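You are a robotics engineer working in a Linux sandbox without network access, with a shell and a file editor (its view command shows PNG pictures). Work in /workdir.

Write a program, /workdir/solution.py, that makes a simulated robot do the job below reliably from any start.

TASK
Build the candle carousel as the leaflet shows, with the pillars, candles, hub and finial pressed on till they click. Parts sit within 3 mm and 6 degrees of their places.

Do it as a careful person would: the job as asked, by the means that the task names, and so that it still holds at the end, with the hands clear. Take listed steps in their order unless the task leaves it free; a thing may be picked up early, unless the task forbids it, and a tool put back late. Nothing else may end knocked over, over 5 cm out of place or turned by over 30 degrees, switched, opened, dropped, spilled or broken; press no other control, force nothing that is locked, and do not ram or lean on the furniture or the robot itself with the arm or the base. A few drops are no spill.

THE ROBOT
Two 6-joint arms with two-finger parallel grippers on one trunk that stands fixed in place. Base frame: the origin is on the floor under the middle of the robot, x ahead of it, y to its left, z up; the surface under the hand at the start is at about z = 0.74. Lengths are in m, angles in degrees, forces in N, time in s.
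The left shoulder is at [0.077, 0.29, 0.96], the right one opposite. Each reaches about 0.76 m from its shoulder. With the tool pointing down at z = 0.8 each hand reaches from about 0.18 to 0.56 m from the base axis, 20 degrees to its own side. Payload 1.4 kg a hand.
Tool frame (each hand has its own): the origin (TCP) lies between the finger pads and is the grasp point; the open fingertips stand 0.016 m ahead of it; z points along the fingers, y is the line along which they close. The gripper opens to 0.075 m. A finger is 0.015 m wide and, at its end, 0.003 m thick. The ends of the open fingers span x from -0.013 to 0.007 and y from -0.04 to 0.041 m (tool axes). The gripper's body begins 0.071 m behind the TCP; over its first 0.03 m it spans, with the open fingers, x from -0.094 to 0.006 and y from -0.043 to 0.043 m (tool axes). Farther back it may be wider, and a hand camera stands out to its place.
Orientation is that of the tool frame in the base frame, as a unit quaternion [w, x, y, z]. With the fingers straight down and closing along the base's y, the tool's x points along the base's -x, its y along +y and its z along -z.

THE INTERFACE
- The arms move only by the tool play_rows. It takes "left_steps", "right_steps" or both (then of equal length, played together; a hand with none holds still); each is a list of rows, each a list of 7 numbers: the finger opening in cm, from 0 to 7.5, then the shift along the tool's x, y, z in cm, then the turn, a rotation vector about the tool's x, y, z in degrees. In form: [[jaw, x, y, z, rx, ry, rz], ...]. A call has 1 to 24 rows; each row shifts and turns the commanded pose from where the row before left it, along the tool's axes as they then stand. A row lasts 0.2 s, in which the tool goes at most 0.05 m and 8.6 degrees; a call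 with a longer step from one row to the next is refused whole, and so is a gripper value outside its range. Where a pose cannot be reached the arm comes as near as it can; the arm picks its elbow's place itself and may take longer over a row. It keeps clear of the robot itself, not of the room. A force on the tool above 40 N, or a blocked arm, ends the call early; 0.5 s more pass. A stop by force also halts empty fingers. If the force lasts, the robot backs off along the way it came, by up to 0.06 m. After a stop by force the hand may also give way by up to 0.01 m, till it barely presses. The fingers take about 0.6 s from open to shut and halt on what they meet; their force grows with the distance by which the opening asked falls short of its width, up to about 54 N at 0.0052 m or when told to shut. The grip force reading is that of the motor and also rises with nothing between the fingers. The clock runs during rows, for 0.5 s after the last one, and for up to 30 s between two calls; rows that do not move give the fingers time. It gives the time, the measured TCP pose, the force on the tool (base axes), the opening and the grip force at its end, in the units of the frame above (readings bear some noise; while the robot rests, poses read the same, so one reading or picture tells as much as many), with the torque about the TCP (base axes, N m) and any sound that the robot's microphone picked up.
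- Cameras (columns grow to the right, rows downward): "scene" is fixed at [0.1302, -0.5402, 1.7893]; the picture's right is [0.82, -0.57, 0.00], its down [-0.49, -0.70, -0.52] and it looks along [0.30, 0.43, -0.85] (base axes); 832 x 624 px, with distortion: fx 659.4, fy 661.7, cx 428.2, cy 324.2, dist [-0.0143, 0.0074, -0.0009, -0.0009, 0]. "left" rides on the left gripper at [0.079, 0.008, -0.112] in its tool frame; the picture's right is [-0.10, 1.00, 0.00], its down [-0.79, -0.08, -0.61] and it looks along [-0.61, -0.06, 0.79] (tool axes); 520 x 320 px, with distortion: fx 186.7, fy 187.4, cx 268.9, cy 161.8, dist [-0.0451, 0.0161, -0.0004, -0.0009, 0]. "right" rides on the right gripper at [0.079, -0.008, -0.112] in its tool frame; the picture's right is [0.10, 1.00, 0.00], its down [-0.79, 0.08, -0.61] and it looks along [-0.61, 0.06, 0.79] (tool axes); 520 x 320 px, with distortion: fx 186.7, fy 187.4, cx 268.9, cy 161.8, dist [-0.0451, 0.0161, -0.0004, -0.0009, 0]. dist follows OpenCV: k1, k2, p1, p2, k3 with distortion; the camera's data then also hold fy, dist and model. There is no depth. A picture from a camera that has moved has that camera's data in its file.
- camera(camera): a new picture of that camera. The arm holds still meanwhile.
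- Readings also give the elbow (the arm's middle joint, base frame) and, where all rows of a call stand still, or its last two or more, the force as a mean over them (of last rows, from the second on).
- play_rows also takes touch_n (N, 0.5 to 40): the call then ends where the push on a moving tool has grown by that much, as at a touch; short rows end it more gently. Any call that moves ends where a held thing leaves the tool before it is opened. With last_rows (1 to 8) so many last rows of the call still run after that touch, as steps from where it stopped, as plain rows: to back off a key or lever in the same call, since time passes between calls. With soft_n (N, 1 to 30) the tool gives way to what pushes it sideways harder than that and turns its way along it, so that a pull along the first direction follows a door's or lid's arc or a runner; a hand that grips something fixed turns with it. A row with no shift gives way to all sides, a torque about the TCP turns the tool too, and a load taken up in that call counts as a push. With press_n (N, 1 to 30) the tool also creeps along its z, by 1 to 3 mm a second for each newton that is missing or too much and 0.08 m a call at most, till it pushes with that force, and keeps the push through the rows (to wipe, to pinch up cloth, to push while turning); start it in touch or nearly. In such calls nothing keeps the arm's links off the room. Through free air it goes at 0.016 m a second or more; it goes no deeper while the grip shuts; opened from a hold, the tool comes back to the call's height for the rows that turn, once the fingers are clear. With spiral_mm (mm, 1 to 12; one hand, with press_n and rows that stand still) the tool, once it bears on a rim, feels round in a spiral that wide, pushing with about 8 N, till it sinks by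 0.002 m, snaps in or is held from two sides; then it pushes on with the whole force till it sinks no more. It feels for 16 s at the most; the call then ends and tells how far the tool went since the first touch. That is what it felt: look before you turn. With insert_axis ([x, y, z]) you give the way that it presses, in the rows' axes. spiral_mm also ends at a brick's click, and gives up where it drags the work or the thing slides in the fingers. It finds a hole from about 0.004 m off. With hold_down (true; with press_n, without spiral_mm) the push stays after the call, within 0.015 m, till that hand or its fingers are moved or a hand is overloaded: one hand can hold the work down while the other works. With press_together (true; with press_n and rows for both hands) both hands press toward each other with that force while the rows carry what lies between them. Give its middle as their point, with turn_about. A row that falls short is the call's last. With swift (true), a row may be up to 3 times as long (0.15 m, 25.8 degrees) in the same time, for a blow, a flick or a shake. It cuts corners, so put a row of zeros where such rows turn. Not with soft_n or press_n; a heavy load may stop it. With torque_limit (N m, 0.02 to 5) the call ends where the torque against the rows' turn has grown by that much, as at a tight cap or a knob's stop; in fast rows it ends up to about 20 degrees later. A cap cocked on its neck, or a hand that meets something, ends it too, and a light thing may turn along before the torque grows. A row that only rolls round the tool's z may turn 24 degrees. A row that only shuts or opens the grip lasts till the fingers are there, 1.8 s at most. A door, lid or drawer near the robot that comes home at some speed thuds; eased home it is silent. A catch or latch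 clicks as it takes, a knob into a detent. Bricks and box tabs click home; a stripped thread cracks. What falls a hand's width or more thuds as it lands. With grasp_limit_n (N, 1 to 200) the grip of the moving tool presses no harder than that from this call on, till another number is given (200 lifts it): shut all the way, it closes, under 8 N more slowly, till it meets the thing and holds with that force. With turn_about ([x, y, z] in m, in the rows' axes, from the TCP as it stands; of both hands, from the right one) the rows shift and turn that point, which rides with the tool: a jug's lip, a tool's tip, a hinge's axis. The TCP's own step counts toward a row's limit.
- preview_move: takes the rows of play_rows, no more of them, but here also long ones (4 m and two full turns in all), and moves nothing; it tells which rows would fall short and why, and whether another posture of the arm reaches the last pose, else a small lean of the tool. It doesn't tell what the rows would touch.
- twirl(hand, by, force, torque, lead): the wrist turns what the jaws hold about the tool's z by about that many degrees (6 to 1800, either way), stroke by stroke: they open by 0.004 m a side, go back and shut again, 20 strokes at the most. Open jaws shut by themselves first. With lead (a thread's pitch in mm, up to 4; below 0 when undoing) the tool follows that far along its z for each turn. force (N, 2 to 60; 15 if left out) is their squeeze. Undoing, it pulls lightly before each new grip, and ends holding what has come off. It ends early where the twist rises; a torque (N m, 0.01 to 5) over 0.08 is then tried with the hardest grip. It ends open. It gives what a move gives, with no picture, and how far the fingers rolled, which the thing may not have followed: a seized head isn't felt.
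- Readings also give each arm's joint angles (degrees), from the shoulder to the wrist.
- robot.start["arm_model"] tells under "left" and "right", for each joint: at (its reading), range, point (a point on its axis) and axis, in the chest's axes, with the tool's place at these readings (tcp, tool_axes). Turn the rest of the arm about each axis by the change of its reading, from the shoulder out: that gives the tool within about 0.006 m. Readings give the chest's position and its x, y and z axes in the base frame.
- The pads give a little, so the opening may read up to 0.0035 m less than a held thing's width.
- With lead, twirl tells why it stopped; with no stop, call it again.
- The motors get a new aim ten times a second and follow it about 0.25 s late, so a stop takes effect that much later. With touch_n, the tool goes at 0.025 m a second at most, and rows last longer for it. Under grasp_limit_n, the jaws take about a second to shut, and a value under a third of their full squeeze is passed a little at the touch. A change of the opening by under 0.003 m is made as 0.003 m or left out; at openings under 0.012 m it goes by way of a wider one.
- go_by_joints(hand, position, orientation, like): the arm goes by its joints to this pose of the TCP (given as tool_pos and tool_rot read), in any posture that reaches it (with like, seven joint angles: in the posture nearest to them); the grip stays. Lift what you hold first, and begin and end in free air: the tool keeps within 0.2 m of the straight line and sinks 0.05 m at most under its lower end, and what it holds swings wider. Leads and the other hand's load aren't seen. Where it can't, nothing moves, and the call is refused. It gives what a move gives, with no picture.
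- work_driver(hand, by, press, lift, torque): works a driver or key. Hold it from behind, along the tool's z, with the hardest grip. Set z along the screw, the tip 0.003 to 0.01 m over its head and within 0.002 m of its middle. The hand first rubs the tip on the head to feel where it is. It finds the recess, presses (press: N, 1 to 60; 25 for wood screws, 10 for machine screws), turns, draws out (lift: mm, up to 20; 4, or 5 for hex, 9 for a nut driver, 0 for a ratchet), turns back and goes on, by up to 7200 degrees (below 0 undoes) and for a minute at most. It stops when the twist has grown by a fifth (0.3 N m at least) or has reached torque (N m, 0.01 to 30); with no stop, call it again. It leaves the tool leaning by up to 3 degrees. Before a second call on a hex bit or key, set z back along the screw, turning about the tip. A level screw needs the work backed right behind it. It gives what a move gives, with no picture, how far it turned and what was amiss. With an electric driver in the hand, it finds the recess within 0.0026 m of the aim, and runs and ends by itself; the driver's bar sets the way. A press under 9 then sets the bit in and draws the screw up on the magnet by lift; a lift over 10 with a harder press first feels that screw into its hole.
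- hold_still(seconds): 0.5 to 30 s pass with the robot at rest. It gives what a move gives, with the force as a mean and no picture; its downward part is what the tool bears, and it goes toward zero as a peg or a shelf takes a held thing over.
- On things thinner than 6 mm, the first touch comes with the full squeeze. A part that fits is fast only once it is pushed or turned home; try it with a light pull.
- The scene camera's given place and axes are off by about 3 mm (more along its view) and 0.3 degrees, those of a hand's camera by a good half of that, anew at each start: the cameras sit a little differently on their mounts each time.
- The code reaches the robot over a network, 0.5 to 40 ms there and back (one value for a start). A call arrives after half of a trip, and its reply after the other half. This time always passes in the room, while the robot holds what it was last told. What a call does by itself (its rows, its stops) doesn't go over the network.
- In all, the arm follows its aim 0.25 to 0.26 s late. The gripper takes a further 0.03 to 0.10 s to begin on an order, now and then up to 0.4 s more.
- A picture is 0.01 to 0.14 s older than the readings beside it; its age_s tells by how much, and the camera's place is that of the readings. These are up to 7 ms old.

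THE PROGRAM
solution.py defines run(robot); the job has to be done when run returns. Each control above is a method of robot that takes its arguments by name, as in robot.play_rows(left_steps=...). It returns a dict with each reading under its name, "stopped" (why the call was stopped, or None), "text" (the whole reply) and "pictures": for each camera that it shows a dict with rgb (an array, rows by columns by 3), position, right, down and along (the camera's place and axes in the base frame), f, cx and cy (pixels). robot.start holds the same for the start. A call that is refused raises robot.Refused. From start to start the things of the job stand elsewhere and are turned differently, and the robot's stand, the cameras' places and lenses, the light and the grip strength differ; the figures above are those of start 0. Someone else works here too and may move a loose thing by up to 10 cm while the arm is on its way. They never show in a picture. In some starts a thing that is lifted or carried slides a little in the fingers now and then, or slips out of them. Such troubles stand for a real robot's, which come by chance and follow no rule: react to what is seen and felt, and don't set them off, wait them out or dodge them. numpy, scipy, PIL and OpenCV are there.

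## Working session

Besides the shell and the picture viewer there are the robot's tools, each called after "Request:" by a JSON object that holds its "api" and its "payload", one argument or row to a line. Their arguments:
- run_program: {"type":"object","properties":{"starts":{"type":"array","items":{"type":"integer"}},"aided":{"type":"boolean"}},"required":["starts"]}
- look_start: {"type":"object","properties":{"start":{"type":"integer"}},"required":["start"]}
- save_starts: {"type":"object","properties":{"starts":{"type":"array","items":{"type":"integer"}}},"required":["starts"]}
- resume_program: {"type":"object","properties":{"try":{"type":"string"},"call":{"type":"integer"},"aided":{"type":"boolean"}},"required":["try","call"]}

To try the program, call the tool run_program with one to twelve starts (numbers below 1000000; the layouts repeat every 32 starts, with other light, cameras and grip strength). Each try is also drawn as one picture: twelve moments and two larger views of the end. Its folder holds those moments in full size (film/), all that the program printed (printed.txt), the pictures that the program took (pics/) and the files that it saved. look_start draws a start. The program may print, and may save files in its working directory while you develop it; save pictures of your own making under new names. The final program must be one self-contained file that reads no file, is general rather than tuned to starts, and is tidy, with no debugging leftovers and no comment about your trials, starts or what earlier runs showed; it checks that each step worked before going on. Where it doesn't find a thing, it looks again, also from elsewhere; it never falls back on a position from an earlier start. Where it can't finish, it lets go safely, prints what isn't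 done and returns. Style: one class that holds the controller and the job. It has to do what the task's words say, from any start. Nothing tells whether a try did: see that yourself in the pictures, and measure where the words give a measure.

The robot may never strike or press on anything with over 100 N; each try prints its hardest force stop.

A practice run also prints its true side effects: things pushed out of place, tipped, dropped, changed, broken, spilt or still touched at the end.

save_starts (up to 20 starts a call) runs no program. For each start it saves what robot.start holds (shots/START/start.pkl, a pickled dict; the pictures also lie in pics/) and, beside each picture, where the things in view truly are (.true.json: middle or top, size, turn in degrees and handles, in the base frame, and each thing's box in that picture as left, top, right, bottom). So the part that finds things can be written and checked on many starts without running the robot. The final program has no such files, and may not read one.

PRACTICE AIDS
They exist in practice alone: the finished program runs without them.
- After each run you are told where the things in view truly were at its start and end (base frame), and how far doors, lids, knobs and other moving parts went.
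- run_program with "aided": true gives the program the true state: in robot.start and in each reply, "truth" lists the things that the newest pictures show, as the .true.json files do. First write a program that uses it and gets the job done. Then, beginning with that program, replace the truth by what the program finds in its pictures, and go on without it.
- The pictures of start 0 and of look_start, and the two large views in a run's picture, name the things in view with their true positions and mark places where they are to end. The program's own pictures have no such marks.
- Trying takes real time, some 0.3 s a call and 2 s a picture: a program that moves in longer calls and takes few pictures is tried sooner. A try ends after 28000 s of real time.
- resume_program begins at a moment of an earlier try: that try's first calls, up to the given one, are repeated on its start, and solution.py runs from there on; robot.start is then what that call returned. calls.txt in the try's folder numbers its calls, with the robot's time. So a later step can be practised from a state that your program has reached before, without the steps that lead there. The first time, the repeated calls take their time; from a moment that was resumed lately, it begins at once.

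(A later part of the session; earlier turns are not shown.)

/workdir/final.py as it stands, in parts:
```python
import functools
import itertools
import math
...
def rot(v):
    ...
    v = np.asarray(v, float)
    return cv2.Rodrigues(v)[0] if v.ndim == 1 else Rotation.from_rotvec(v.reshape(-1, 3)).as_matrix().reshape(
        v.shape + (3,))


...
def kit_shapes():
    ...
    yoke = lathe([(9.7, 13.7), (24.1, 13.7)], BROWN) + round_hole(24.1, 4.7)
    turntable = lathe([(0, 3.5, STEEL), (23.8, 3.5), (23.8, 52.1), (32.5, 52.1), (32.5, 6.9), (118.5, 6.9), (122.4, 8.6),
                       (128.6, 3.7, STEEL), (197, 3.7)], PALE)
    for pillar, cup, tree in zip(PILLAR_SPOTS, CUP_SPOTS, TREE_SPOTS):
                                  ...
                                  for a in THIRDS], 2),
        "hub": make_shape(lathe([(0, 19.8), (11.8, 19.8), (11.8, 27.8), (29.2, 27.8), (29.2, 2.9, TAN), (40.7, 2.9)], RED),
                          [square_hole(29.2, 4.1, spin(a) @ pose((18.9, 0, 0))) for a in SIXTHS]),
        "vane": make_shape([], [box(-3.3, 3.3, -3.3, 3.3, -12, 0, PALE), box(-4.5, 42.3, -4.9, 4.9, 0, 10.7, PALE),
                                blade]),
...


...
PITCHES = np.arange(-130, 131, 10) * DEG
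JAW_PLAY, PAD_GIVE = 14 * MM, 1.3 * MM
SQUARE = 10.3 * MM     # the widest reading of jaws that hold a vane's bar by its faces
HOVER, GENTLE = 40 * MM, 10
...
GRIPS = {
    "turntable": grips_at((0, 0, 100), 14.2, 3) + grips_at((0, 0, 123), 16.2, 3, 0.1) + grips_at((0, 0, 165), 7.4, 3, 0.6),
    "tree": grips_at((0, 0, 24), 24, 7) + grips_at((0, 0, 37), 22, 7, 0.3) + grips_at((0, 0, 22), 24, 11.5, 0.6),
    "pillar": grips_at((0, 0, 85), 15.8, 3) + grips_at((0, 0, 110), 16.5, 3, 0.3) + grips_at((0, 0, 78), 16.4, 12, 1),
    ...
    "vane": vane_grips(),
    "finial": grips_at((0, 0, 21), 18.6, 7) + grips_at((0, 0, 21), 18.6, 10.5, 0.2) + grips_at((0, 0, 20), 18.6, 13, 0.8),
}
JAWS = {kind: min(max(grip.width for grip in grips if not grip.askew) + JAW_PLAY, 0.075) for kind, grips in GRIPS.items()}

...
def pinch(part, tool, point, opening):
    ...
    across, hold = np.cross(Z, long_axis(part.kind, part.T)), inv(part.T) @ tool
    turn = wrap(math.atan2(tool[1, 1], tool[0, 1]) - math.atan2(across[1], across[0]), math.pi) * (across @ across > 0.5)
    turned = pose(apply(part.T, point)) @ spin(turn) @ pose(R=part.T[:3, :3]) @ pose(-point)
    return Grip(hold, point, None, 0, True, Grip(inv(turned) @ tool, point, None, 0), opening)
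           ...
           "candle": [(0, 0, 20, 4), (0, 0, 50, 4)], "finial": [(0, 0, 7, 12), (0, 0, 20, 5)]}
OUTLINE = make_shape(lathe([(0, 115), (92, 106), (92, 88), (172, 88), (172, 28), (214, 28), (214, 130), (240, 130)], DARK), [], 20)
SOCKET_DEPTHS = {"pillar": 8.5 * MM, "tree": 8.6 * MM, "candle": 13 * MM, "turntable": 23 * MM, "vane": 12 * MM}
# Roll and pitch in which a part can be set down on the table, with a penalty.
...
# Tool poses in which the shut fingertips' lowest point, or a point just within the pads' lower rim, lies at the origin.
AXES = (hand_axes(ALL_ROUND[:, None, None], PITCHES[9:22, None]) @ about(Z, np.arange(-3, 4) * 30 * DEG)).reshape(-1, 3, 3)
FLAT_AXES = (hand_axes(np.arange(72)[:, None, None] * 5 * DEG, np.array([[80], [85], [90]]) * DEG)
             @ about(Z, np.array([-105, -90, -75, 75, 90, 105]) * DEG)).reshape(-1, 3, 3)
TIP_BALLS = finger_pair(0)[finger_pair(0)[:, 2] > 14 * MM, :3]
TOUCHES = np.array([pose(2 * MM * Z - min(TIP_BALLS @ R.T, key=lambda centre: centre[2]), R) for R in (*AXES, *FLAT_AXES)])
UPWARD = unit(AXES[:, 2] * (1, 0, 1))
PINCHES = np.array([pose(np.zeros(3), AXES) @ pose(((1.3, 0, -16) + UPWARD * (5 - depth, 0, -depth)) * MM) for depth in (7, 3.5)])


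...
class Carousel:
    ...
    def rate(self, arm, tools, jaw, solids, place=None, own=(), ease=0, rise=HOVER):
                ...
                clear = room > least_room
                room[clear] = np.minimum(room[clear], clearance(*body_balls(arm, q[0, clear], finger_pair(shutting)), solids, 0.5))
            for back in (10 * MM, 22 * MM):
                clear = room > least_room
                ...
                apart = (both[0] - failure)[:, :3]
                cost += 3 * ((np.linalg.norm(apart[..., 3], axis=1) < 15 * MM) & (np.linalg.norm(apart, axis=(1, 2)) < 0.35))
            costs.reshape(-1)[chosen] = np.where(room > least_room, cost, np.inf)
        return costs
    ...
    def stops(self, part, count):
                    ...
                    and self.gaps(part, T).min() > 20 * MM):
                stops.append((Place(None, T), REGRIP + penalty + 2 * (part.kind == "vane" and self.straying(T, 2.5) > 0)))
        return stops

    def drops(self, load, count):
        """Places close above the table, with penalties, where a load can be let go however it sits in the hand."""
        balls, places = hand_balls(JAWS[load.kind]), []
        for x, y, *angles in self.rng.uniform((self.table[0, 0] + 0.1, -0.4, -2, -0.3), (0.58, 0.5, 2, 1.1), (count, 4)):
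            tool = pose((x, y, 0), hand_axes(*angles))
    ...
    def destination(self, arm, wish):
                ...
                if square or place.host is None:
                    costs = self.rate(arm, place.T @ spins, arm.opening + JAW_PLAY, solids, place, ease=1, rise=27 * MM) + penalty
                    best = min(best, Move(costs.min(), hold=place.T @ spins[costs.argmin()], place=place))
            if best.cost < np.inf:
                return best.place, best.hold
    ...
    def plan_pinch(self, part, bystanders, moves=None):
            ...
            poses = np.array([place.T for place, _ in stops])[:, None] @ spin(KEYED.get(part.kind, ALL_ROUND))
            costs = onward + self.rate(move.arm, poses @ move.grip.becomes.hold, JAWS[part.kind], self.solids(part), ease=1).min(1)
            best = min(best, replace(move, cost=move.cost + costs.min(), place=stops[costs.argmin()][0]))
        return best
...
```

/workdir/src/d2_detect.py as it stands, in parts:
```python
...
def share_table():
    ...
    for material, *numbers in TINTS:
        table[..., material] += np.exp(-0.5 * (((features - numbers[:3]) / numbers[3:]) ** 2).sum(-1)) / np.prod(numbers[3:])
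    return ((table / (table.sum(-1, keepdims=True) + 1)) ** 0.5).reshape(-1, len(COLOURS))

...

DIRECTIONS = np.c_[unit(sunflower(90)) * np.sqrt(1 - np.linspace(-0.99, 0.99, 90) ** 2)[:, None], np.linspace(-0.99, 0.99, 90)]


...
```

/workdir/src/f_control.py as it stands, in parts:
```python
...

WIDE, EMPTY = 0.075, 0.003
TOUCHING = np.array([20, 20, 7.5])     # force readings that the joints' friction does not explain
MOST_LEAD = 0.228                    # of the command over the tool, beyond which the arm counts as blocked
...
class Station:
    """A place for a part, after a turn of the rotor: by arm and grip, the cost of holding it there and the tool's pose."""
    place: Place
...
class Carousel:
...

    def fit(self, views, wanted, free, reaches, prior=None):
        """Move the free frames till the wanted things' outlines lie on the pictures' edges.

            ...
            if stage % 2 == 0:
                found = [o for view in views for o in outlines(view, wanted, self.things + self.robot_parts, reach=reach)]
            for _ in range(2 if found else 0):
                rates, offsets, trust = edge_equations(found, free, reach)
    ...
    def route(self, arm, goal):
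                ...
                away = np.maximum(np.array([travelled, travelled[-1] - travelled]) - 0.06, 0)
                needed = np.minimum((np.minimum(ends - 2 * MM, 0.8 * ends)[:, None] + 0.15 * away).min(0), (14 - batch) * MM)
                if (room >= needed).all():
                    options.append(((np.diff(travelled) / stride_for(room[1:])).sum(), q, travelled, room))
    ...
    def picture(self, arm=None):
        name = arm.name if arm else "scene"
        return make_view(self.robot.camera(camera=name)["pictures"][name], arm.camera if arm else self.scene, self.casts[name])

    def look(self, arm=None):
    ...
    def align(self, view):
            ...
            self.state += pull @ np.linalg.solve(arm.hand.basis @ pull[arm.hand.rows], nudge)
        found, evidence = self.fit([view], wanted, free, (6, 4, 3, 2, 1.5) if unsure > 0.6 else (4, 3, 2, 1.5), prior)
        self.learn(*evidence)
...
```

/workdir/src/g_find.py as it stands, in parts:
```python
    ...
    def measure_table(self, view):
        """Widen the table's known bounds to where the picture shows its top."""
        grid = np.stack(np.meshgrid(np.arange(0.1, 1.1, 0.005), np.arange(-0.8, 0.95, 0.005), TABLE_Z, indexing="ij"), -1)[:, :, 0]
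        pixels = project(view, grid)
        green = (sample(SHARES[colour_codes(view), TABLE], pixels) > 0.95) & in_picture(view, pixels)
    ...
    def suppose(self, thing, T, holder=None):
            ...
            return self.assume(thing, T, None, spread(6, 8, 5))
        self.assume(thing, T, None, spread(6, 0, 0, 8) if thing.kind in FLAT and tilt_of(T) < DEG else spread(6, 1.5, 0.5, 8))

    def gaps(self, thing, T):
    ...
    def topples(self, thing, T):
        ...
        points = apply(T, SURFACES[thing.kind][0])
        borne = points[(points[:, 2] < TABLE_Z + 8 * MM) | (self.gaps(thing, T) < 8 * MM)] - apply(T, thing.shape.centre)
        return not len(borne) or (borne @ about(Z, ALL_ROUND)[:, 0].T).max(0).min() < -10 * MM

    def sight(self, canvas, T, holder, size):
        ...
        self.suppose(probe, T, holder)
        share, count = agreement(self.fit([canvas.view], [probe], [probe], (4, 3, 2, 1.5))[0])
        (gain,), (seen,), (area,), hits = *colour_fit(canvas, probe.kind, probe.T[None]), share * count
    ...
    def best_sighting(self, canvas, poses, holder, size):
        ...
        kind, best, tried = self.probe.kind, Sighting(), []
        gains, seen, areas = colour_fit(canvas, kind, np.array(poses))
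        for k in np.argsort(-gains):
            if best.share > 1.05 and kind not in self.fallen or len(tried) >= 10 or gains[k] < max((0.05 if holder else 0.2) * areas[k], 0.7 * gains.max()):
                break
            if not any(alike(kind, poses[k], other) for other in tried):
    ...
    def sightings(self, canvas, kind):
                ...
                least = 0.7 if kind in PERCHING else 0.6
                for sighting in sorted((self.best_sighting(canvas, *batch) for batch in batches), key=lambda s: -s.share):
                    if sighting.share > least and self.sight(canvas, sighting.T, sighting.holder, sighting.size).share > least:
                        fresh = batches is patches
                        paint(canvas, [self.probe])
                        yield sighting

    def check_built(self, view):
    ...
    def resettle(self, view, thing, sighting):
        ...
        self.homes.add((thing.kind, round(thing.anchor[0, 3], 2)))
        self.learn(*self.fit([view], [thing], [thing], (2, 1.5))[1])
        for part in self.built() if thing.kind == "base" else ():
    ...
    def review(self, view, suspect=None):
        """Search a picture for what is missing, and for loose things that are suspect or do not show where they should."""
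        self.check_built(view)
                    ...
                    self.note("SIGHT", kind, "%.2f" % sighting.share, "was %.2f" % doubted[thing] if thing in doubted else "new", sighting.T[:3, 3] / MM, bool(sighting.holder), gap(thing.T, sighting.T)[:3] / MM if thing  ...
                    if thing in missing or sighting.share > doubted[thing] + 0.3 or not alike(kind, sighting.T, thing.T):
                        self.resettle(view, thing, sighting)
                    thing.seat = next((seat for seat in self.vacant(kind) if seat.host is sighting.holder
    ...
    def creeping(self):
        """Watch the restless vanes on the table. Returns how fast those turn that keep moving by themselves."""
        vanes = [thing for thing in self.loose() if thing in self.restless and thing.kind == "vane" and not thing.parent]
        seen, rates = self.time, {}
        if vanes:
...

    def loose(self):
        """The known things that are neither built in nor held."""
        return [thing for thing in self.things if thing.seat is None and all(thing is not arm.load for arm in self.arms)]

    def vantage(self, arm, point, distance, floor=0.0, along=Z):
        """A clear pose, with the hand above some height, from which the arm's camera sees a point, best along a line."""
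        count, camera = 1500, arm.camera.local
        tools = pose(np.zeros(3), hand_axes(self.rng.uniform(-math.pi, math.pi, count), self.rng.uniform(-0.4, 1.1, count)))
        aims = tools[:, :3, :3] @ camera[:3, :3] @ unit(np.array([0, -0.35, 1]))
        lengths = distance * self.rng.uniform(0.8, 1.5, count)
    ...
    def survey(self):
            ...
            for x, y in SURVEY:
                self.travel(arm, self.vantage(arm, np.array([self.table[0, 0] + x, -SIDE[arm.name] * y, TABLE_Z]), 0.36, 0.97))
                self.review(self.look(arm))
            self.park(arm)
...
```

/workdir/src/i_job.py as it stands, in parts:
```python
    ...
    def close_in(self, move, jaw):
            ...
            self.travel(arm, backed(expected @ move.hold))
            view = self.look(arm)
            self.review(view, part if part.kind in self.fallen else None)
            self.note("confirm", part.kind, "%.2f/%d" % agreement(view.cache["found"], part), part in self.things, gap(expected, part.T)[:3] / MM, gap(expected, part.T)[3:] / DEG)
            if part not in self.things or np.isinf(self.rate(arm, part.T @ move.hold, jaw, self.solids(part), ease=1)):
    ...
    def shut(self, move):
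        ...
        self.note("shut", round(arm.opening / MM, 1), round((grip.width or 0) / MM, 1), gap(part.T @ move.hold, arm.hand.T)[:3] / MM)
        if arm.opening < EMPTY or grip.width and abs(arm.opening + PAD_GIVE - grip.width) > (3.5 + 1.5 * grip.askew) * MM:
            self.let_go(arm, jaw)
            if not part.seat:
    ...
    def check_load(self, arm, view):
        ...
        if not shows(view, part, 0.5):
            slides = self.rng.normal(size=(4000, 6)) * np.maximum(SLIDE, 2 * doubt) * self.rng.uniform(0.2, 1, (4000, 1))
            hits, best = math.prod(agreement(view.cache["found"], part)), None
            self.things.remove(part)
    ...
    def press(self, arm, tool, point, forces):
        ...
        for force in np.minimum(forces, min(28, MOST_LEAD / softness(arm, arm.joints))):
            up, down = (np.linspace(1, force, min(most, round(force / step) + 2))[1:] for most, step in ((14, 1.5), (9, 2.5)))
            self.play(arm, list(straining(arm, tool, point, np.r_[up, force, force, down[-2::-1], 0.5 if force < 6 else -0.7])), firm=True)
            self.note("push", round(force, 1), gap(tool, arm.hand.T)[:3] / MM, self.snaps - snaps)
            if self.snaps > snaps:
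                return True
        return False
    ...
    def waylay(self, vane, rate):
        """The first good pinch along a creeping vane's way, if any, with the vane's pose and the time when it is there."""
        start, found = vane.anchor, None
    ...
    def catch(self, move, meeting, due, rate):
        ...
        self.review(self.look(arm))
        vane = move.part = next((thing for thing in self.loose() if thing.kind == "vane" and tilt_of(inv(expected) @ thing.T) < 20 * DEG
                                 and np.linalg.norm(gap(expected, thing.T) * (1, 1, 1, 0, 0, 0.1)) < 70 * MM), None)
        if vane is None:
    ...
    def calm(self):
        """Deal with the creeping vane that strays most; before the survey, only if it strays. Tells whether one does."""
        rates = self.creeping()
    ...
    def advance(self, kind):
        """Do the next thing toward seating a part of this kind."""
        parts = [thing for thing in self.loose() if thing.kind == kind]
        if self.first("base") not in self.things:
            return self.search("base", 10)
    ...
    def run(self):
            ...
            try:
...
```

```bash
cd /workdir; cp -r src src_v55; cat > /tmp/e.py <<'EOF'
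from ed import edit
edit('a_geometry.py',('import functools\n','''"""Builds the candle carousel with two soft arms and three cameras.

The parts are found by fitting solid models to the pictures' colours and edges. One joint estimate holds the errors of
the arms, the cameras and all parts, and every picture narrows it. Grips, regrips and ways are planned among the
models. Each step is checked by the jaws' gap, by pictures and by the clicks that are heard, and is repeated if it
has not worked.
"""
import functools
'''),
('''    return cv2.Rodrigues(v)[0] if v.ndim == 1 else Rotation.from_rotvec(v.reshape(-1, 3)).as_matrix().reshape(
        v.shape + (3,))
''','''    if v.ndim == 1:
        return cv2.Rodrigues(v)[0]
    return Rotation.from_rotvec(v.reshape(-1, 3)).as_matrix().reshape(v.shape + (3,))
'''))
edit('b2_parts.py',
('''(32.5, 6.9), (118.5, 6.9), (122.4, 8.6),
                       (128.6''','''(32.5, 6.9), (118.5, 6.9),
                       (122.4, 8.6), (128.6'''),
('''(29.2, 27.8), (29.2, 2.9, TAN), (40.7, 2.9)], RED),
''','''(29.2, 27.8), (29.2, 2.9, TAN),
                                 (40.7, 2.9)], RED),
'''))
edit('d2_detect.py',
('''        table[..., material] += np.exp(-0.5 * (((features - numbers[:3]) / numbers[3:]) ** 2).sum(-1)) / np.prod(numbers[3:])
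''','''        means, spreads = numbers[:3], numbers[3:]
        table[..., material] += np.exp(-0.5 * (((features - means) / spreads) ** 2).sum(-1)) / np.prod(spreads)
'''),
('''DIRECTIONS = np.c_[unit(sunflower(90)) * np.sqrt(1 - np.linspace(-0.99, 0.99, 90) ** 2)[:, None], np.linspace(-0.99, 0.99, 90)]
''','''HEIGHTS = np.linspace(-0.99, 0.99, 90)
DIRECTIONS = np.c_[unit(sunflower(len(HEIGHTS))) * np.sqrt(1 - HEIGHTS ** 2)[:, None], HEIGHTS]
'''))
edit('e2_grips.py',
('''    "turntable": grips_at((0, 0, 100), 14.2, 3) + grips_at((0, 0, 123), 16.2, 3, 0.1) + grips_at((0, 0, 165), 7.4, 3, 0.6),
''','''    "turntable": (grips_at((0, 0, 100), 14.2, 3) + grips_at((0, 0, 123), 16.2, 3, 0.1)
                  + grips_at((0, 0, 165), 7.4, 3, 0.6)),
'''),
('''    "finial": grips_at((0, 0, 21), 18.6, 7) + grips_at((0, 0, 21), 18.6, 10.5, 0.2) + grips_at((0, 0, 20), 18.6, 13, 0.8),
''','''    "finial": (grips_at((0, 0, 21), 18.6, 7) + grips_at((0, 0, 21), 18.6, 10.5, 0.2)
               + grips_at((0, 0, 20), 18.6, 13, 0.8)),
'''),
('''+ JAW_PLAY, 0.075) for kind, grips in GRIPS.items()}''','''+ JAW_PLAY, WIDE)
        for kind, grips in GRIPS.items()}'''),
('JAW_PLAY, PAD_GIVE = 14 * MM, 1.3 * MM\n','WIDE, EMPTY, JAW_PLAY, PAD_GIVE = 75 * MM, 3 * MM, 14 * MM, 1.3 * MM\n'),
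('''math.atan2(across[1], across[0]), math.pi) * (across @ across > 0.5)
    turned = pose(apply(part.T, point)) @ spin(turn) @''','''math.atan2(across[1], across[0]), math.pi)
    turned = pose(apply(part.T, point)) @ spin(turn * (across @ across > 0.5)) @'''),
('''OUTLINE = make_shape(lathe([(0, 115), (92, 106), (92, 88), (172, 88), (172, 28), (214, 28), (214, 130), (240, 130)], DARK), [], 20)
''','''# The room that the finished carousel takes up.
OUTLINE = make_shape(lathe([(0, 115), (92, 106), (92, 88), (172, 88), (172, 28), (214, 28), (214, 130), (240, 130)],
                           DARK), [], 20)
'''),
('''AXES = (hand_axes(ALL_ROUND[:, None, None], PITCHES[9:22, None]) @ about(''','''AXES = (hand_axes(ALL_ROUND[:, None, None], PITCHES[9:22, None])
        @ about('''),
('''centre[2]), R) for R in (*AXES''','''centre[2]), R)
                    for R in (*AXES'''),
('''-depth)) * MM) for depth in (7, 3.5)])''','''-depth)) * MM)
                    for depth in (7, 3.5)])'''))
edit('f_control.py',('WIDE, EMPTY = 0.075, 0.003\n',''),
('''"""A place for a part, after a turn of the rotor: by arm and grip, the cost of holding it there and the tool's pose."""''','''"""A place for a part after a turn of the rotor, with the cost and the tool's pose there by arm and grip."""'''),
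('''                found = [o for view in views for o in outlines(view, wanted, self.things + self.robot_parts, reach=reach)]
''','''                found = outlines(view, wanted, self.things + self.robot_parts, reach=reach)
'''),
('def fit(self, views, wanted','def fit(self, view, wanted'),("lie on the pictures' edges","lie on the picture's edges"),('self.fit([view], wanted','self.fit(view, wanted'),
('''                needed = np.minimum((np.minimum(ends - 2 * MM, 0.8 * ends)[:, None] + 0.15 * away).min(0), (14 - batch) * MM)
                if (room >= needed).all():''','''                needed = (np.minimum(ends - 2 * MM, 0.8 * ends)[:, None] + 0.15 * away).min(0)
                if (room >= np.minimum(needed, (14 - batch) * MM)).all():'''),
('''        name = arm.name if arm else "scene"
        return make_view(self.robot.camera(camera=name)["pictures"][name], arm.camera if arm else self.scene, self.casts[name])
''','''        name, camera = (arm.name, arm.camera) if arm else ("scene", self.scene)
        return make_view(self.robot.camera(camera=name)["pictures"][name], camera, self.casts[name])
'''))
edit('g_find.py',
('''        grid = np.stack(np.meshgrid(np.arange(0.1, 1.1, 0.005), np.arange(-0.8, 0.95, 0.005), TABLE_Z, indexing="ij"), -1)[:, :, 0]
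''','''        x, y = np.mgrid[0.1:1.1:0.005, -0.8:0.95:0.005]
        grid = np.stack([x, y, np.full_like(x, TABLE_Z)], -1)
'''),
('''        self.assume(thing, T, None, spread(6, 0, 0, 8) if thing.kind in FLAT and tilt_of(T) < DEG else spread(6, 1.5, 0.5, 8))
''','''        flat = thing.kind in FLAT and tilt_of(T) < DEG
        self.assume(thing, T, None, spread(6, 0, 0, 8) if flat else spread(6, 1.5, 0.5, 8))
'''),
('''        borne = points[(points[:, 2] < TABLE_Z + 8 * MM) | (self.gaps(thing, T) < 8 * MM)] - apply(T, thing.shape.centre)
''','''        borne = points[np.minimum(points[:, 2] - TABLE_Z, self.gaps(thing, T)) < 8 * MM] - apply(T, thing.shape.centre)
'''),
('self.fit([canvas.view], [probe]','self.fit(canvas.view, [probe]'),('self.fit([view], [thing]','self.fit(view, [thing]'),
('gains, seen, areas = colour_fit(canvas, kind, np.array(poses))','gains, _, areas = colour_fit(canvas, kind, np.array(poses))'),
('''            if best.share > 1.05 and kind not in self.fallen or len(tried) >= 10 or gains[k] < max((0.05 if holder else 0.2) * areas[k], 0.7 * gains.max()):
''','''            poor = gains[k] < max((0.05 if holder else 0.2) * areas[k], 0.7 * gains.max())
            if poor or len(tried) >= 10 or best.share > 1.05 and kind not in self.fallen:
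'''),
('''                for sighting in sorted((self.best_sighting(canvas, *batch) for batch in batches), key=lambda s: -s.share):
                    if sighting.share > least and self.sight(canvas, sighting.T, sighting.holder, sighting.size).share > least:
                        fresh = batches is patches
                        paint(canvas, [self.probe])
                        yield sighting
''','''                for one in sorted((self.best_sighting(canvas, *batch) for batch in batches), key=lambda s: -s.share):
                    if one.share > least and self.sight(canvas, one.T, one.holder, one.size).share > least:
                        fresh = batches is patches
                        paint(canvas, [self.probe])
                        yield one
'''),
('''"""Search a picture for what is missing, and for loose things that are suspect or do not show where they should."""''','''"""Search a picture for what is missing, and for loose things that are suspect or not where they should be."""'''),
('''                    if thing in missing or sighting.share > doubted[thing] + 0.3 or not alike(kind, sighting.T, thing.T):
''','''                    better = thing in missing or sighting.share > doubted[thing] + 0.3
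                    if better or not alike(kind, sighting.T, thing.T):
'''),
('''        vanes = [thing for thing in self.loose() if thing in self.restless and thing.kind == "vane" and not thing.parent]
''','''        vanes = [thing for thing in self.loose("vane") if thing in self.restless and not thing.parent]
'''),
('''    def loose(self):
        """The known things that are neither built in nor held."""
        return [thing for thing in self.things if thing.seat is None and all(thing is not arm.load for arm in self.arms)]
''','''    def loose(self, kind=None):
        """The known things, of some kind or of all, that are neither built in nor held."""
        return [thing for thing in self.things if kind in (None, thing.kind) and thing.seat is None
                and all(thing is not arm.load for arm in self.arms)]
'''),
('''"""A clear pose, with the hand above some height, from which the arm's camera sees a point, best along a line."""''','''"""A clear pose above some height from which the arm's camera sees a point, best along a line."""'''),
('''        tools = pose(np.zeros(3), hand_axes(self.rng.uniform(-math.pi, math.pi, count), self.rng.uniform(-0.4, 1.1, count)))
''','''        tools = pose(R=hand_axes(self.rng.uniform(-math.pi, math.pi, count), self.rng.uniform(-0.4, 1.1, count)))
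'''),
('''                self.travel(arm, self.vantage(arm, np.array([self.table[0, 0] + x, -SIDE[arm.name] * y, TABLE_Z]), 0.36, 0.97))
''','''                point = np.array([self.table[0, 0] + x, -SIDE[arm.name] * y, TABLE_Z])
                self.travel(arm, self.vantage(arm, point, 0.36, 0.97))
'''))
edit('h_plan.py',
('''                room[clear] = np.minimum(room[clear], clearance(*body_balls(arm, q[0, clear], finger_pair(shutting)), solids, 0.5))
''','''                fingers = body_balls(arm, q[0, clear], finger_pair(shutting))
                room[clear] = np.minimum(room[clear], clearance(*fingers, solids, 0.5))
'''),
('''                cost += 3 * ((np.linalg.norm(apart[..., 3], axis=1) < 15 * MM) & (np.linalg.norm(apart, axis=(1, 2)) < 0.35))
''','''                close = np.linalg.norm(apart[..., 3], axis=1) < 15 * MM
                cost += 3 * (close & (np.linalg.norm(apart, axis=(1, 2)) < 0.35))
'''),
('''                stops.append((Place(None, T), REGRIP + penalty + 2 * (part.kind == "vane" and self.straying(T, 2.5) > 0)))
''','''                risky = part.kind == "vane" and self.straying(T, 2.5) > 0
                stops.append((Place(None, T), REGRIP + penalty + 2 * risky))
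'''),
('''        balls, places = hand_balls(JAWS[load.kind]), []
        for x, y, *angles in self.rng.uniform((self.table[0, 0] + 0.1, -0.4,''','''        balls, places, edge = hand_balls(JAWS[load.kind]), [], self.table[0, 0]
        for x, y, *angles in self.rng.uniform((edge + 0.1, -0.4,'''),
('''                    costs = self.rate(arm, place.T @ spins, arm.opening + JAW_PLAY, solids, place, ease=1, rise=27 * MM) + penalty
                    best = min(best, Move(costs.min(), hold=place.T @ spins[costs.argmin()], place=place))
''','''                    costs = self.rate(arm, place.T @ spins, arm.opening + JAW_PLAY, solids, place, ease=1, rise=27 * MM)
                    best = min(best, Move(costs.min() + penalty, hold=place.T @ spins[costs.argmin()], place=place))
'''),
('''            costs = onward + self.rate(move.arm, poses @ move.grip.becomes.hold, JAWS[part.kind], self.solids(part), ease=1).min(1)
''','''            tools = poses @ move.grip.becomes.hold
            costs = onward + self.rate(move.arm, tools, JAWS[part.kind], self.solids(part), ease=1).min(1)
'''))
edit('i_job.py',
('''        if arm.opening < EMPTY or grip.width and abs(arm.opening + PAD_GIVE - grip.width) > (3.5 + 1.5 * grip.askew) * MM:
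''','''        misfit = abs(arm.opening + PAD_GIVE - grip.width) if grip.width else 0
        if arm.opening < EMPTY or misfit > (5 if grip.askew else 3.5) * MM:
'''),
('''            slides = self.rng.normal(size=(4000, 6)) * np.maximum(SLIDE, 2 * doubt) * self.rng.uniform(0.2, 1, (4000, 1))
''','''            slides = self.rng.normal(0, np.maximum(SLIDE, 2 * doubt), (4000, 6)) * self.rng.uniform(0.2, 1, (4000, 1))
'''),
('''            up, down = (np.linspace(1, force, min(most, round(force / step) + 2))[1:] for most, step in ((14, 1.5), (9, 2.5)))
            self.play(arm, list(straining(arm, tool, point, np.r_[up, force, force, down[-2::-1], 0.5 if force < 6 else -0.7])), firm=True)
''','''            up, down = (np.linspace(1, force, min(most, round(force / step) + 2))[1:]
                        for most, step in ((14, 1.5), (9, 2.5)))
            course = np.r_[up, force, force, down[-2::-1], 0.5 if force < 6 else -0.7]
            self.play(arm, list(straining(arm, tool, point, course)), firm=True)
'''),
('''"""The first good pinch along a creeping vane's way, if any, with the vane's pose and the time when it is there."""''','''"""The first good pinch along a creeping vane's way, if any, with the vane's pose there and its time."""'''),
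('''        vane = move.part = next((thing for thing in self.loose() if thing.kind == "vane" and tilt_of(inv(expected) @ thing.T) < 20 * DEG
''','''        vane = move.part = next((thing for thing in self.loose("vane") if tilt_of(inv(expected) @ thing.T) < 20 * DEG
'''),
('''"""Deal with the creeping vane that strays most; before the survey, only if it strays. Tells whether one does."""''','''"""Go after the creeping vane that strays most; before the survey, only if it strays. Tells whether it has."""'''),
('''        for step in (self.build, self.empty_hands, self.empty_hands, *(functools.partial(self.park, arm) for arm in self.arms)):
''','''        parking = [functools.partial(self.park, arm) for arm in self.arms]
        for step in (self.build, self.empty_hands, self.empty_hands, *parking):
'''),
('''        view = self.look(arm)
        self.note("near", "%.2f/%d" % agreement(view.cache["found"], part))
''','''        self.look(arm)
'''),
('''        parts = [thing for thing in self.loose() if thing.kind == kind]
''','''        parts = self.loose(kind)
'''))
EOF
python3 /tmp/e.py; python3 finalize.py; awk 'length($0)>120' final.py; grep -n 'fit(\[' *.py src/*.py | grep -v '^t[0-9_]' | head
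```

```text
unused names []
2580 lines; over 120: 0 over 130: 0
exp_press.py:14:            fit=s.fit([v],wanted,[arm.hand],(8,8,6,4,3,2,1.5))[0]; Tv=arm.hand.T; s.snap(v); s.state[:]=st; s.covariance[:]=cov
```

```bash
cd /workdir; grep -n '# -----' final.py; sed -n '/^def cast/,/^# -.*the kit/p' final.py; sed -n '/^# -.*camera/,/^# -.*searching pictures/p' final.py
```

```text
23:# ---------------------------------------------------------------- poses
125:# ---------------------------------------------------------------- arm kinematics
223:# ---------------------------------------------------------------- shapes
382:# ---------------------------------------------------------------- the kit, in mm
437:# ---------------------------------------------------------------- frames and cameras
559:# ---------------------------------------------------------------- fitting outlines to pictures
708:# ---------------------------------------------------------------- searching pictures by colour
901:# ---------------------------------------------------------------- the robot's body and its clearance
1048:# ---------------------------------------------------------------- ways to hold the parts, and their places
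1225:# ---------------------------------------------------------------- the controller and the job
1334:    # ------------------------------------------------------------ the joint estimate
1390:    # ------------------------------------------------------------ moving
1524:    # ------------------------------------------------------------ looking
1568:    # ------------------------------------------------------------ finding things
1814:    # ------------------------------------------------------------ choosing grips and places
2056:    # ------------------------------------------------------------ handling
2433:    # ------------------------------------------------------------ the job
def cast(solids, origin, rays):
    """First hits of unit rays on (shape, pose) pairs: distance, solid index, material, normal."""
    n = len(rays)
    depth, owner = np.full(n, np.inf), np.full(n, -1)
    material, normal = np.full(n, TABLE), np.tile(Z, (n, 1))
    for index, (shape, T) in enumerate(solids):
        to_centre = apply(T, shape.centre) - origin
        reach = to_centre @ to_centre - shape.radius ** 2
        near = np.flatnonzero(rays @ to_centre > (math.sqrt(reach) if reach > 0 else -np.inf))
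        if not len(near):
            continue
        local = (origin - T[:3, 3]) @ T[:3, :3], rays[near] @ T[:3, :3]
        hits = [hit_cones(shape.cones, *local)] if len(shape.cones) else []
        if len(shape.planes):
            hits.append(hit_hulls(shape.planes, shape.hull_material, *local))
        for t, facing, kind in hits:
            first = t < depth[near]
            rows = near[first]
            depth[rows], owner[rows], material[rows] = t[first], index, kind[first]
            normal[rows] = facing[first] @ T[:3, :3].T
    return depth, owner, material, normal


def outline_points(shape, eye):
    """Edge and silhouette samples, with tangents, of a shape seen from a point in its own frame."""
    if not len(shape.flanks):
        return shape.edge_points, shape.edge_tangents
    x, y, z0, z1, r0, r1, _ = shape.cones[shape.flanks[:, 0].astype(int)].T
    share, slope = shape.flanks[:, 1], (r1 - r0) / (z1 - z0)
    cosine = (r0 + slope * (eye[2] - z0)) / np.hypot(eye[0] - x, eye[1] - y)
    points, tangents = [shape.edge_points], [shape.edge_tangents]
    for sign in (-1, 1):
        a = np.arctan2(eye[1] - y, eye[0] - x) + sign * np.arccos(np.clip(cosine, -1, 1))
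        r, exists = r0 + share * (r1 - r0), np.abs(cosine) < 1
        points.append(np.c_[x + r * np.cos(a), y + r * np.sin(a), z0 + share * (z1 - z0)][exists])
        tangents.append(unit(np.c_[slope * np.cos(a), slope * np.sin(a), 1 + 0 * a])[exists])
    return np.vstack(points), np.vstack(tangents)


# ---------------------------------------------------------------- the kit, in mm
# ---------------------------------------------------------------- frames and cameras


@dataclass(eq=False)
class Frame:
    """A pose in a parent frame: an anchor, nudged by an error that has its rows in the joint estimate.

    A frame with a shape is a thing; `seat` is the place in the carousel that the thing fills.
    """
    anchor: np.ndarray
    parent: "Frame" = None
    kind: str = ""
    shape: Shape = None
    rows: np.ndarray = field(default_factory=lambda: np.zeros(0, int))
    error: np.ndarray = field(default_factory=lambda: np.zeros(0))
    basis: np.ndarray = field(default_factory=lambda: np.zeros((6, 0)))
    seat: object = None
    play: np.ndarray = None

    @property
    def local(self):
        return nudged(self.anchor, self.basis @ self.error) if len(self.error) else self.anchor

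    @property
    def T(self):
        return self.local if self.parent is None else self.parent.T @ self.local


def spread(shift, turn, height=None, yaw=None):
    """Standard deviations from mm and degrees; height and yaw may differ from the rest."""
    return np.array([shift * MM, shift * MM, (shift if height is None else height) * MM,
                     turn * DEG, turn * DEG, (turn if yaw is None else yaw) * DEG])


def lineage(frame):
    """The frame and its ancestors, each with its parent's and its own pose in the base frame."""
    above = lineage(frame.parent) if frame.parent is not None else []
    outer = above[0][2] if above else np.eye(4)
    return [(frame, outer, outer @ frame.local)] + above


@dataclass(eq=False)
class View:
    """One picture with its lens and its camera (axes: right, down, along)."""
    image: np.ndarray
    K: np.ndarray
    dist: np.ndarray
    camera: Frame
    cache: dict = field(default_factory=dict)

    @property
    def T(self):
        return self.camera.T


def camera_pose(picture):
    u, _, v = np.linalg.svd(np.column_stack([picture[axis] for axis in ("right", "down", "along")]))
    return pose(picture["position"], u @ v)


def table_colour(rgb, usual=None):
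    """The table top's colour in a picture. Once a camera's usual one is known, only the brightness is taken anew."""
    few = np.asarray(rgb, np.float32)[::4, ::4].reshape(-1, 3) + 1
    warmth, greenness = (np.log(few) @ [[1, -1], [-1, 2], [0, -1]]).T
    green = (greenness > 0.23) & (greenness < 0.6) & (few[:, 1] > 60)
    if usual is None:
        return np.median(few[green & (warmth < np.percentile(warmth[green], 25) + 0.06)], 0)
    top = few[green & (warmth < math.log(usual[0] / usual[1]) + 0.06), 1]
    return usual * np.median(top) / usual[1] if len(top) > 100 else usual


def make_view(picture, camera, usual):
    """A picture with its exposure and colour cast evened out on the table top."""
    K = np.array([[picture["f"], 0, picture["cx"]], [0, picture.get("fy", picture["f"]), picture["cy"]], [0, 0, 1]])
    image = np.float32(picture["rgb"] * (COLOURS[TABLE, 0] / table_colour(picture["rgb"], usual)))
    return View(image, K, np.array(picture.get("dist", np.zeros(5)), float), camera)


def to_pixels(view, local):
    """Pixels of points given in the camera's axes; points behind it land outside the picture."""
    depth = np.maximum(local[..., 2], 1e-3)
    x, y = np.clip(local[..., 0] / depth, -2.2, 2.2), np.clip(local[..., 1] / depth, -2.2, 2.2)
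    x = np.where(depth > 5e-3, x, 2.2)
    (k1, k2, p1, p2, k3), ((fx, _, cx), (_, fy, cy), _) = view.dist.tolist(), view.K.tolist()
    r = x * x + y * y
    radial = 1 + r * (k1 + r * (k2 + r * k3))
    u = fx * (x * radial + 2 * p1 * x * y + p2 * (r + 2 * x * x)) + cx
    v = fy * (y * radial + p1 * (r + 2 * y * y) + 2 * p2 * x * y) + cy
    return np.stack([u, v], -1)


def project(view, points):
    return to_pixels(view, apply(inv(view.T), points))


def pixel_rays(view, pixels):
    flat = cv2.undistortPoints(np.asarray(pixels, float).reshape(-1, 1, 2), view.K, view.dist).reshape(-1, 2)
    return unit(np.c_[flat, np.ones(len(flat))]) @ view.T[:3, :3].T


def in_picture(view, pixels, border=3):
    height, width = view.image.shape[:2]
    u, v = pixels[..., 0], pixels[..., 1]
    return (u >= border) & (v >= border) & (u <= width - 1 - border) & (v <= height - 1 - border)


def sample(image, pixels):
    """Bilinear samples of an image at an array of pixels."""
    flat = pixels.reshape(-1, 2).astype(np.float32)
    grid = np.resize(flat, (len(flat) // 256 + 1, 256, 2))
    values = cv2.remap(image, grid, None, cv2.INTER_LINEAR, borderMode=cv2.BORDER_REPLICATE)
    return values.reshape(-1, *image.shape[2:])[:len(flat)].reshape(pixels.shape[:-1] + image.shape[2:])


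def gradients(view, blur):
    """Colour gradients along the picture's columns and rows."""
    if blur not in view.cache:
        smooth = cv2.GaussianBlur(view.image, (0, 0), blur)
        view.cache[blur] = [cv2.Scharr(smooth, -1, *order) / 32 for order in ((1, 0), (0, 1))]
    return view.cache[blur]


# ---------------------------------------------------------------- fitting outlines to pictures


@dataclass
class Outline:
    """The visible edge samples of one thing in one view, with the colour step expected at each."""
    view: View
    thing: Frame
    points: np.ndarray
    normals: np.ndarray
    filters: np.ndarray
    index: np.ndarray
    offsets: np.ndarray = None
    trust: np.ndarray = None


def shade(material, normal, rays):
    """The colours of surfaces; lacquered tops gleam when seen at a flat angle."""
    upness = np.clip(normal[:, 2:], -0.4, 1)
    colour = COLOURS[material, 1] + upness * (COLOURS[material, 0] - COLOURS[material, 1])
    gleam = np.minimum(3 * (1 - np.abs(rays[:, 2:])) ** 5, 0.9) * (upness > 0.9) * (material == RED)[:, None]
    return colour + gleam * (COLOURS[PAPER, 0] - colour)


def outlines(view, wanted, things, pitch=2.5, reach=2):
    """Outlines of the wanted things, as far as the other things leave them in sight."""
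    things = list(things) + [thing for thing in wanted if thing not in things]
    solids = [(thing.shape, thing.T) for thing in things]
    eye, parts = view.T[:3, 3], []
    for thing in wanted:
        T = solids[things.index(thing)][1]
        points, tangents = outline_points(thing.shape, apply(inv(T), eye))
        spots = apply(T, points)
        pixels = project(view, spots)
        along = project(view, spots + 1e-4 * tangents @ T[:3, :3].T) - pixels
        density = np.linalg.norm(along, axis=1) * thing.shape.spacing / 1e-4 / pitch
        keep = np.flatnonzero((np.diff(np.floor(np.cumsum(np.minimum(density, 1))), prepend=0) > 0)
                              & in_picture(view, pixels))
        parts.append((keep, points[keep], spots[keep], pixels[keep], unit(along[keep]) @ [[0, 1], [-1, 0]],
                      np.full(len(keep), things.index(thing))))
    if not parts or not sum(len(part[0]) for part in parts):
        return []
    index, points, spots, pixels, normals, owner = (np.concatenate(column) for column in zip(*parts))
    seen = cast(solids, eye, unit(spots - eye))[0] > np.linalg.norm(spots - eye, axis=1) - 1.5 * MM
    index, points, pixels, normals, owner = (a[seen] for a in (index, points, pixels, normals, owner))
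    if not len(index):
        return []
    sides, colours, covered = [], [], True
    for sign in (-1, 1):
        rays = pixel_rays(view, pixels + 1.2 * sign * normals)
        sides.append(cast(solids, eye, rays))
        behind = sample(view.image, pixels + sign * (reach + 1.5) * normals)
        covered &= (np.abs(behind - behind[:, 1:2] * (1, 1, 0.9)).max(1) < 0.07 * behind[:, 1] + 3) & (
            (sides[-1][1] != owner) | (sides[-1][2] < DARK))
        colours.append(np.where(np.isin(sides[-1][2], (TABLE, PAPER))[:, None] & (sides[-1][1] != owner)[:, None],
                                behind, shade(*sides[-1][2:], rays)))
    before, after = colours
    step, level = after - before, (after + before) / 2
    size = np.linalg.norm(level, axis=1, keepdims=True)
    along_level = (step * level).sum(1, keepdims=True) * level / size ** 2
    filters = step - 0.8 * along_level
    contrast = (filters * step).sum(1)
    good = contrast > (0.085 * size[:, 0] + 3) ** 2
    good &= ((sides[0][1] == owner) | (sides[1][1] == owner)) & ~covered
    for side in sides:
        good &= (side[1] == owner) | (side[2] != DARK)
    filters = filters / np.maximum(contrast, 1e-9)[:, None]
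    chosen = [(thing, good & (owner == things.index(thing))) for thing in wanted]
    return [Outline(view, thing, points[rows], normals[rows], filters[rows], index[rows])
            for thing, rows in chosen if rows.any()]


def edge_strength(outline, pixels, blur):
    """How much of its expected colour step each sample meets at these pixels (sample by trial)."""
    across, down = (sample(g, pixels) for g in gradients(outline.view, blur))
    slope = across * outline.normals[:, None, :1] + down * outline.normals[:, None, 1:]
    return np.einsum("ntc,nc->nt", slope, outline.filters) * 2.5 * math.hypot(blur, 1.1)


def outline_pixels(outline):
    return project(outline.view, apply(outline.thing.T, outline.points))


def match(outline, reach):
    """Find the best fitting edge within about `reach` pixels of each sample."""
    steps = np.arange(-reach - 1.5, reach + 1.51, 0.5)
    pixels = outline_pixels(outline)[:, None] + steps[:, None] * outline.normals[:, None]
    strength = edge_strength(outline, pixels, 0.6)
    left, mid, right = strength[:, :-2], strength[:, 1:-1], strength[:, 2:]
    merit = np.where((mid >= left) & (mid > right), np.clip(mid, 0, 0.7), 0)
    k, i = (merit * np.exp(-0.5 * (steps[1:-1] / reach) ** 2)).argmax(1), np.arange(len(merit))
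    left, mid, right = left[i, k], mid[i, k], right[i, k]
    outline.offsets = steps[k + 1] + 0.25 * np.clip((right - left) / np.maximum(2 * mid - left - right, 1e-6), -1, 1)
    outline.trust = np.clip((merit[i, k] - 0.15) / 0.4, 0, 1)


def pixel_rates(outline):
    """For each frame that moves this outline in its picture: pixels along the normals per unit of its error."""
    view = outline.view
    chain, eyes = lineage(outline.thing), lineage(view.camera)
    spots, R = apply(chain[0][2], outline.points), eyes[0][2][:3, :3]
    local = apply(inv(eyes[0][2]), spots)
    here = to_pixels(view, local)
    rate = np.stack([((to_pixels(view, local + 1e-5 * axis) - here) * outline.normals).sum(1)
                     for axis in (X, Y, Z)], 1) @ R.T / 1e-5
    rates = {}
    for sign, line in ((1, chain), (-1, eyes)):
        for frame, outer, T in line:
            block = np.c_[rate @ outer[:3, :3], np.cross(spots - T[:3, 3], rate) @ outer[:3, :3]]
            rates[frame] = rates.get(frame, 0) + sign * block @ frame.basis
    return rates


def edge_equations(found, free, reach):
    """The outlines matched to edges: rates by the free frames' errors, offsets in pixels, and trust."""
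    blocks = []
    for outline in found:
        match(outline, reach)
        rates = pixel_rates(outline)
        blocks.append(np.hstack([rates.get(frame, np.zeros((len(outline.points), len(frame.rows))))
                                 for frame in free]))
    return (np.vstack(blocks), *(np.concatenate([getattr(o, name) for o in found]) for name in ("offsets", "trust")))


def agreement(found, *things):
    """The share of edge samples (of some things, or of all) that lie on a fitting edge, and how many there are."""
    hits = [o.trust * (np.abs(o.offsets) < 1.0) for o in found if not things or o.thing in things]
    hits = np.concatenate(hits) if hits else np.zeros(0)
    return (float(hits.mean()) if len(hits) else 0.0), len(hits)


def shows(view, thing, least):
    """Whether a picture bears a thing's pose out, as far as it can tell."""
    share, count = agreement(view.cache["found"], thing)
    return share >= least or count < 12


def best_turn(view, found, degrees):
    """The turn of the camera about its own axes at which the outlines meet most edges."""
    local = [apply(inv(view.T) @ o.thing.T, o.points) for o in found]
    ticks = np.arange(-degrees, degrees + 0.01, 0.6)
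    turns = np.array([(a, b, c) for a in ticks for b in ticks if a * a + b * b <= degrees ** 2 + 0.1
                      for c in (-0.4 * degrees, 0, 0.4 * degrees)]) * DEG
    matrices = Rotation.from_rotvec(turns).as_matrix()
    merit = sum(np.clip(edge_strength(o, to_pixels(view, np.einsum("nj,tjk->ntk", points, matrices)), 1.5),
                        0, 0.7).sum(0) for o, points in zip(found, local))
    return turns[(merit * (1 - 0.15 * (turns ** 2).sum(1) / (degrees * DEG) ** 2)).argmax()]


# ---------------------------------------------------------------- searching pictures by colour
```

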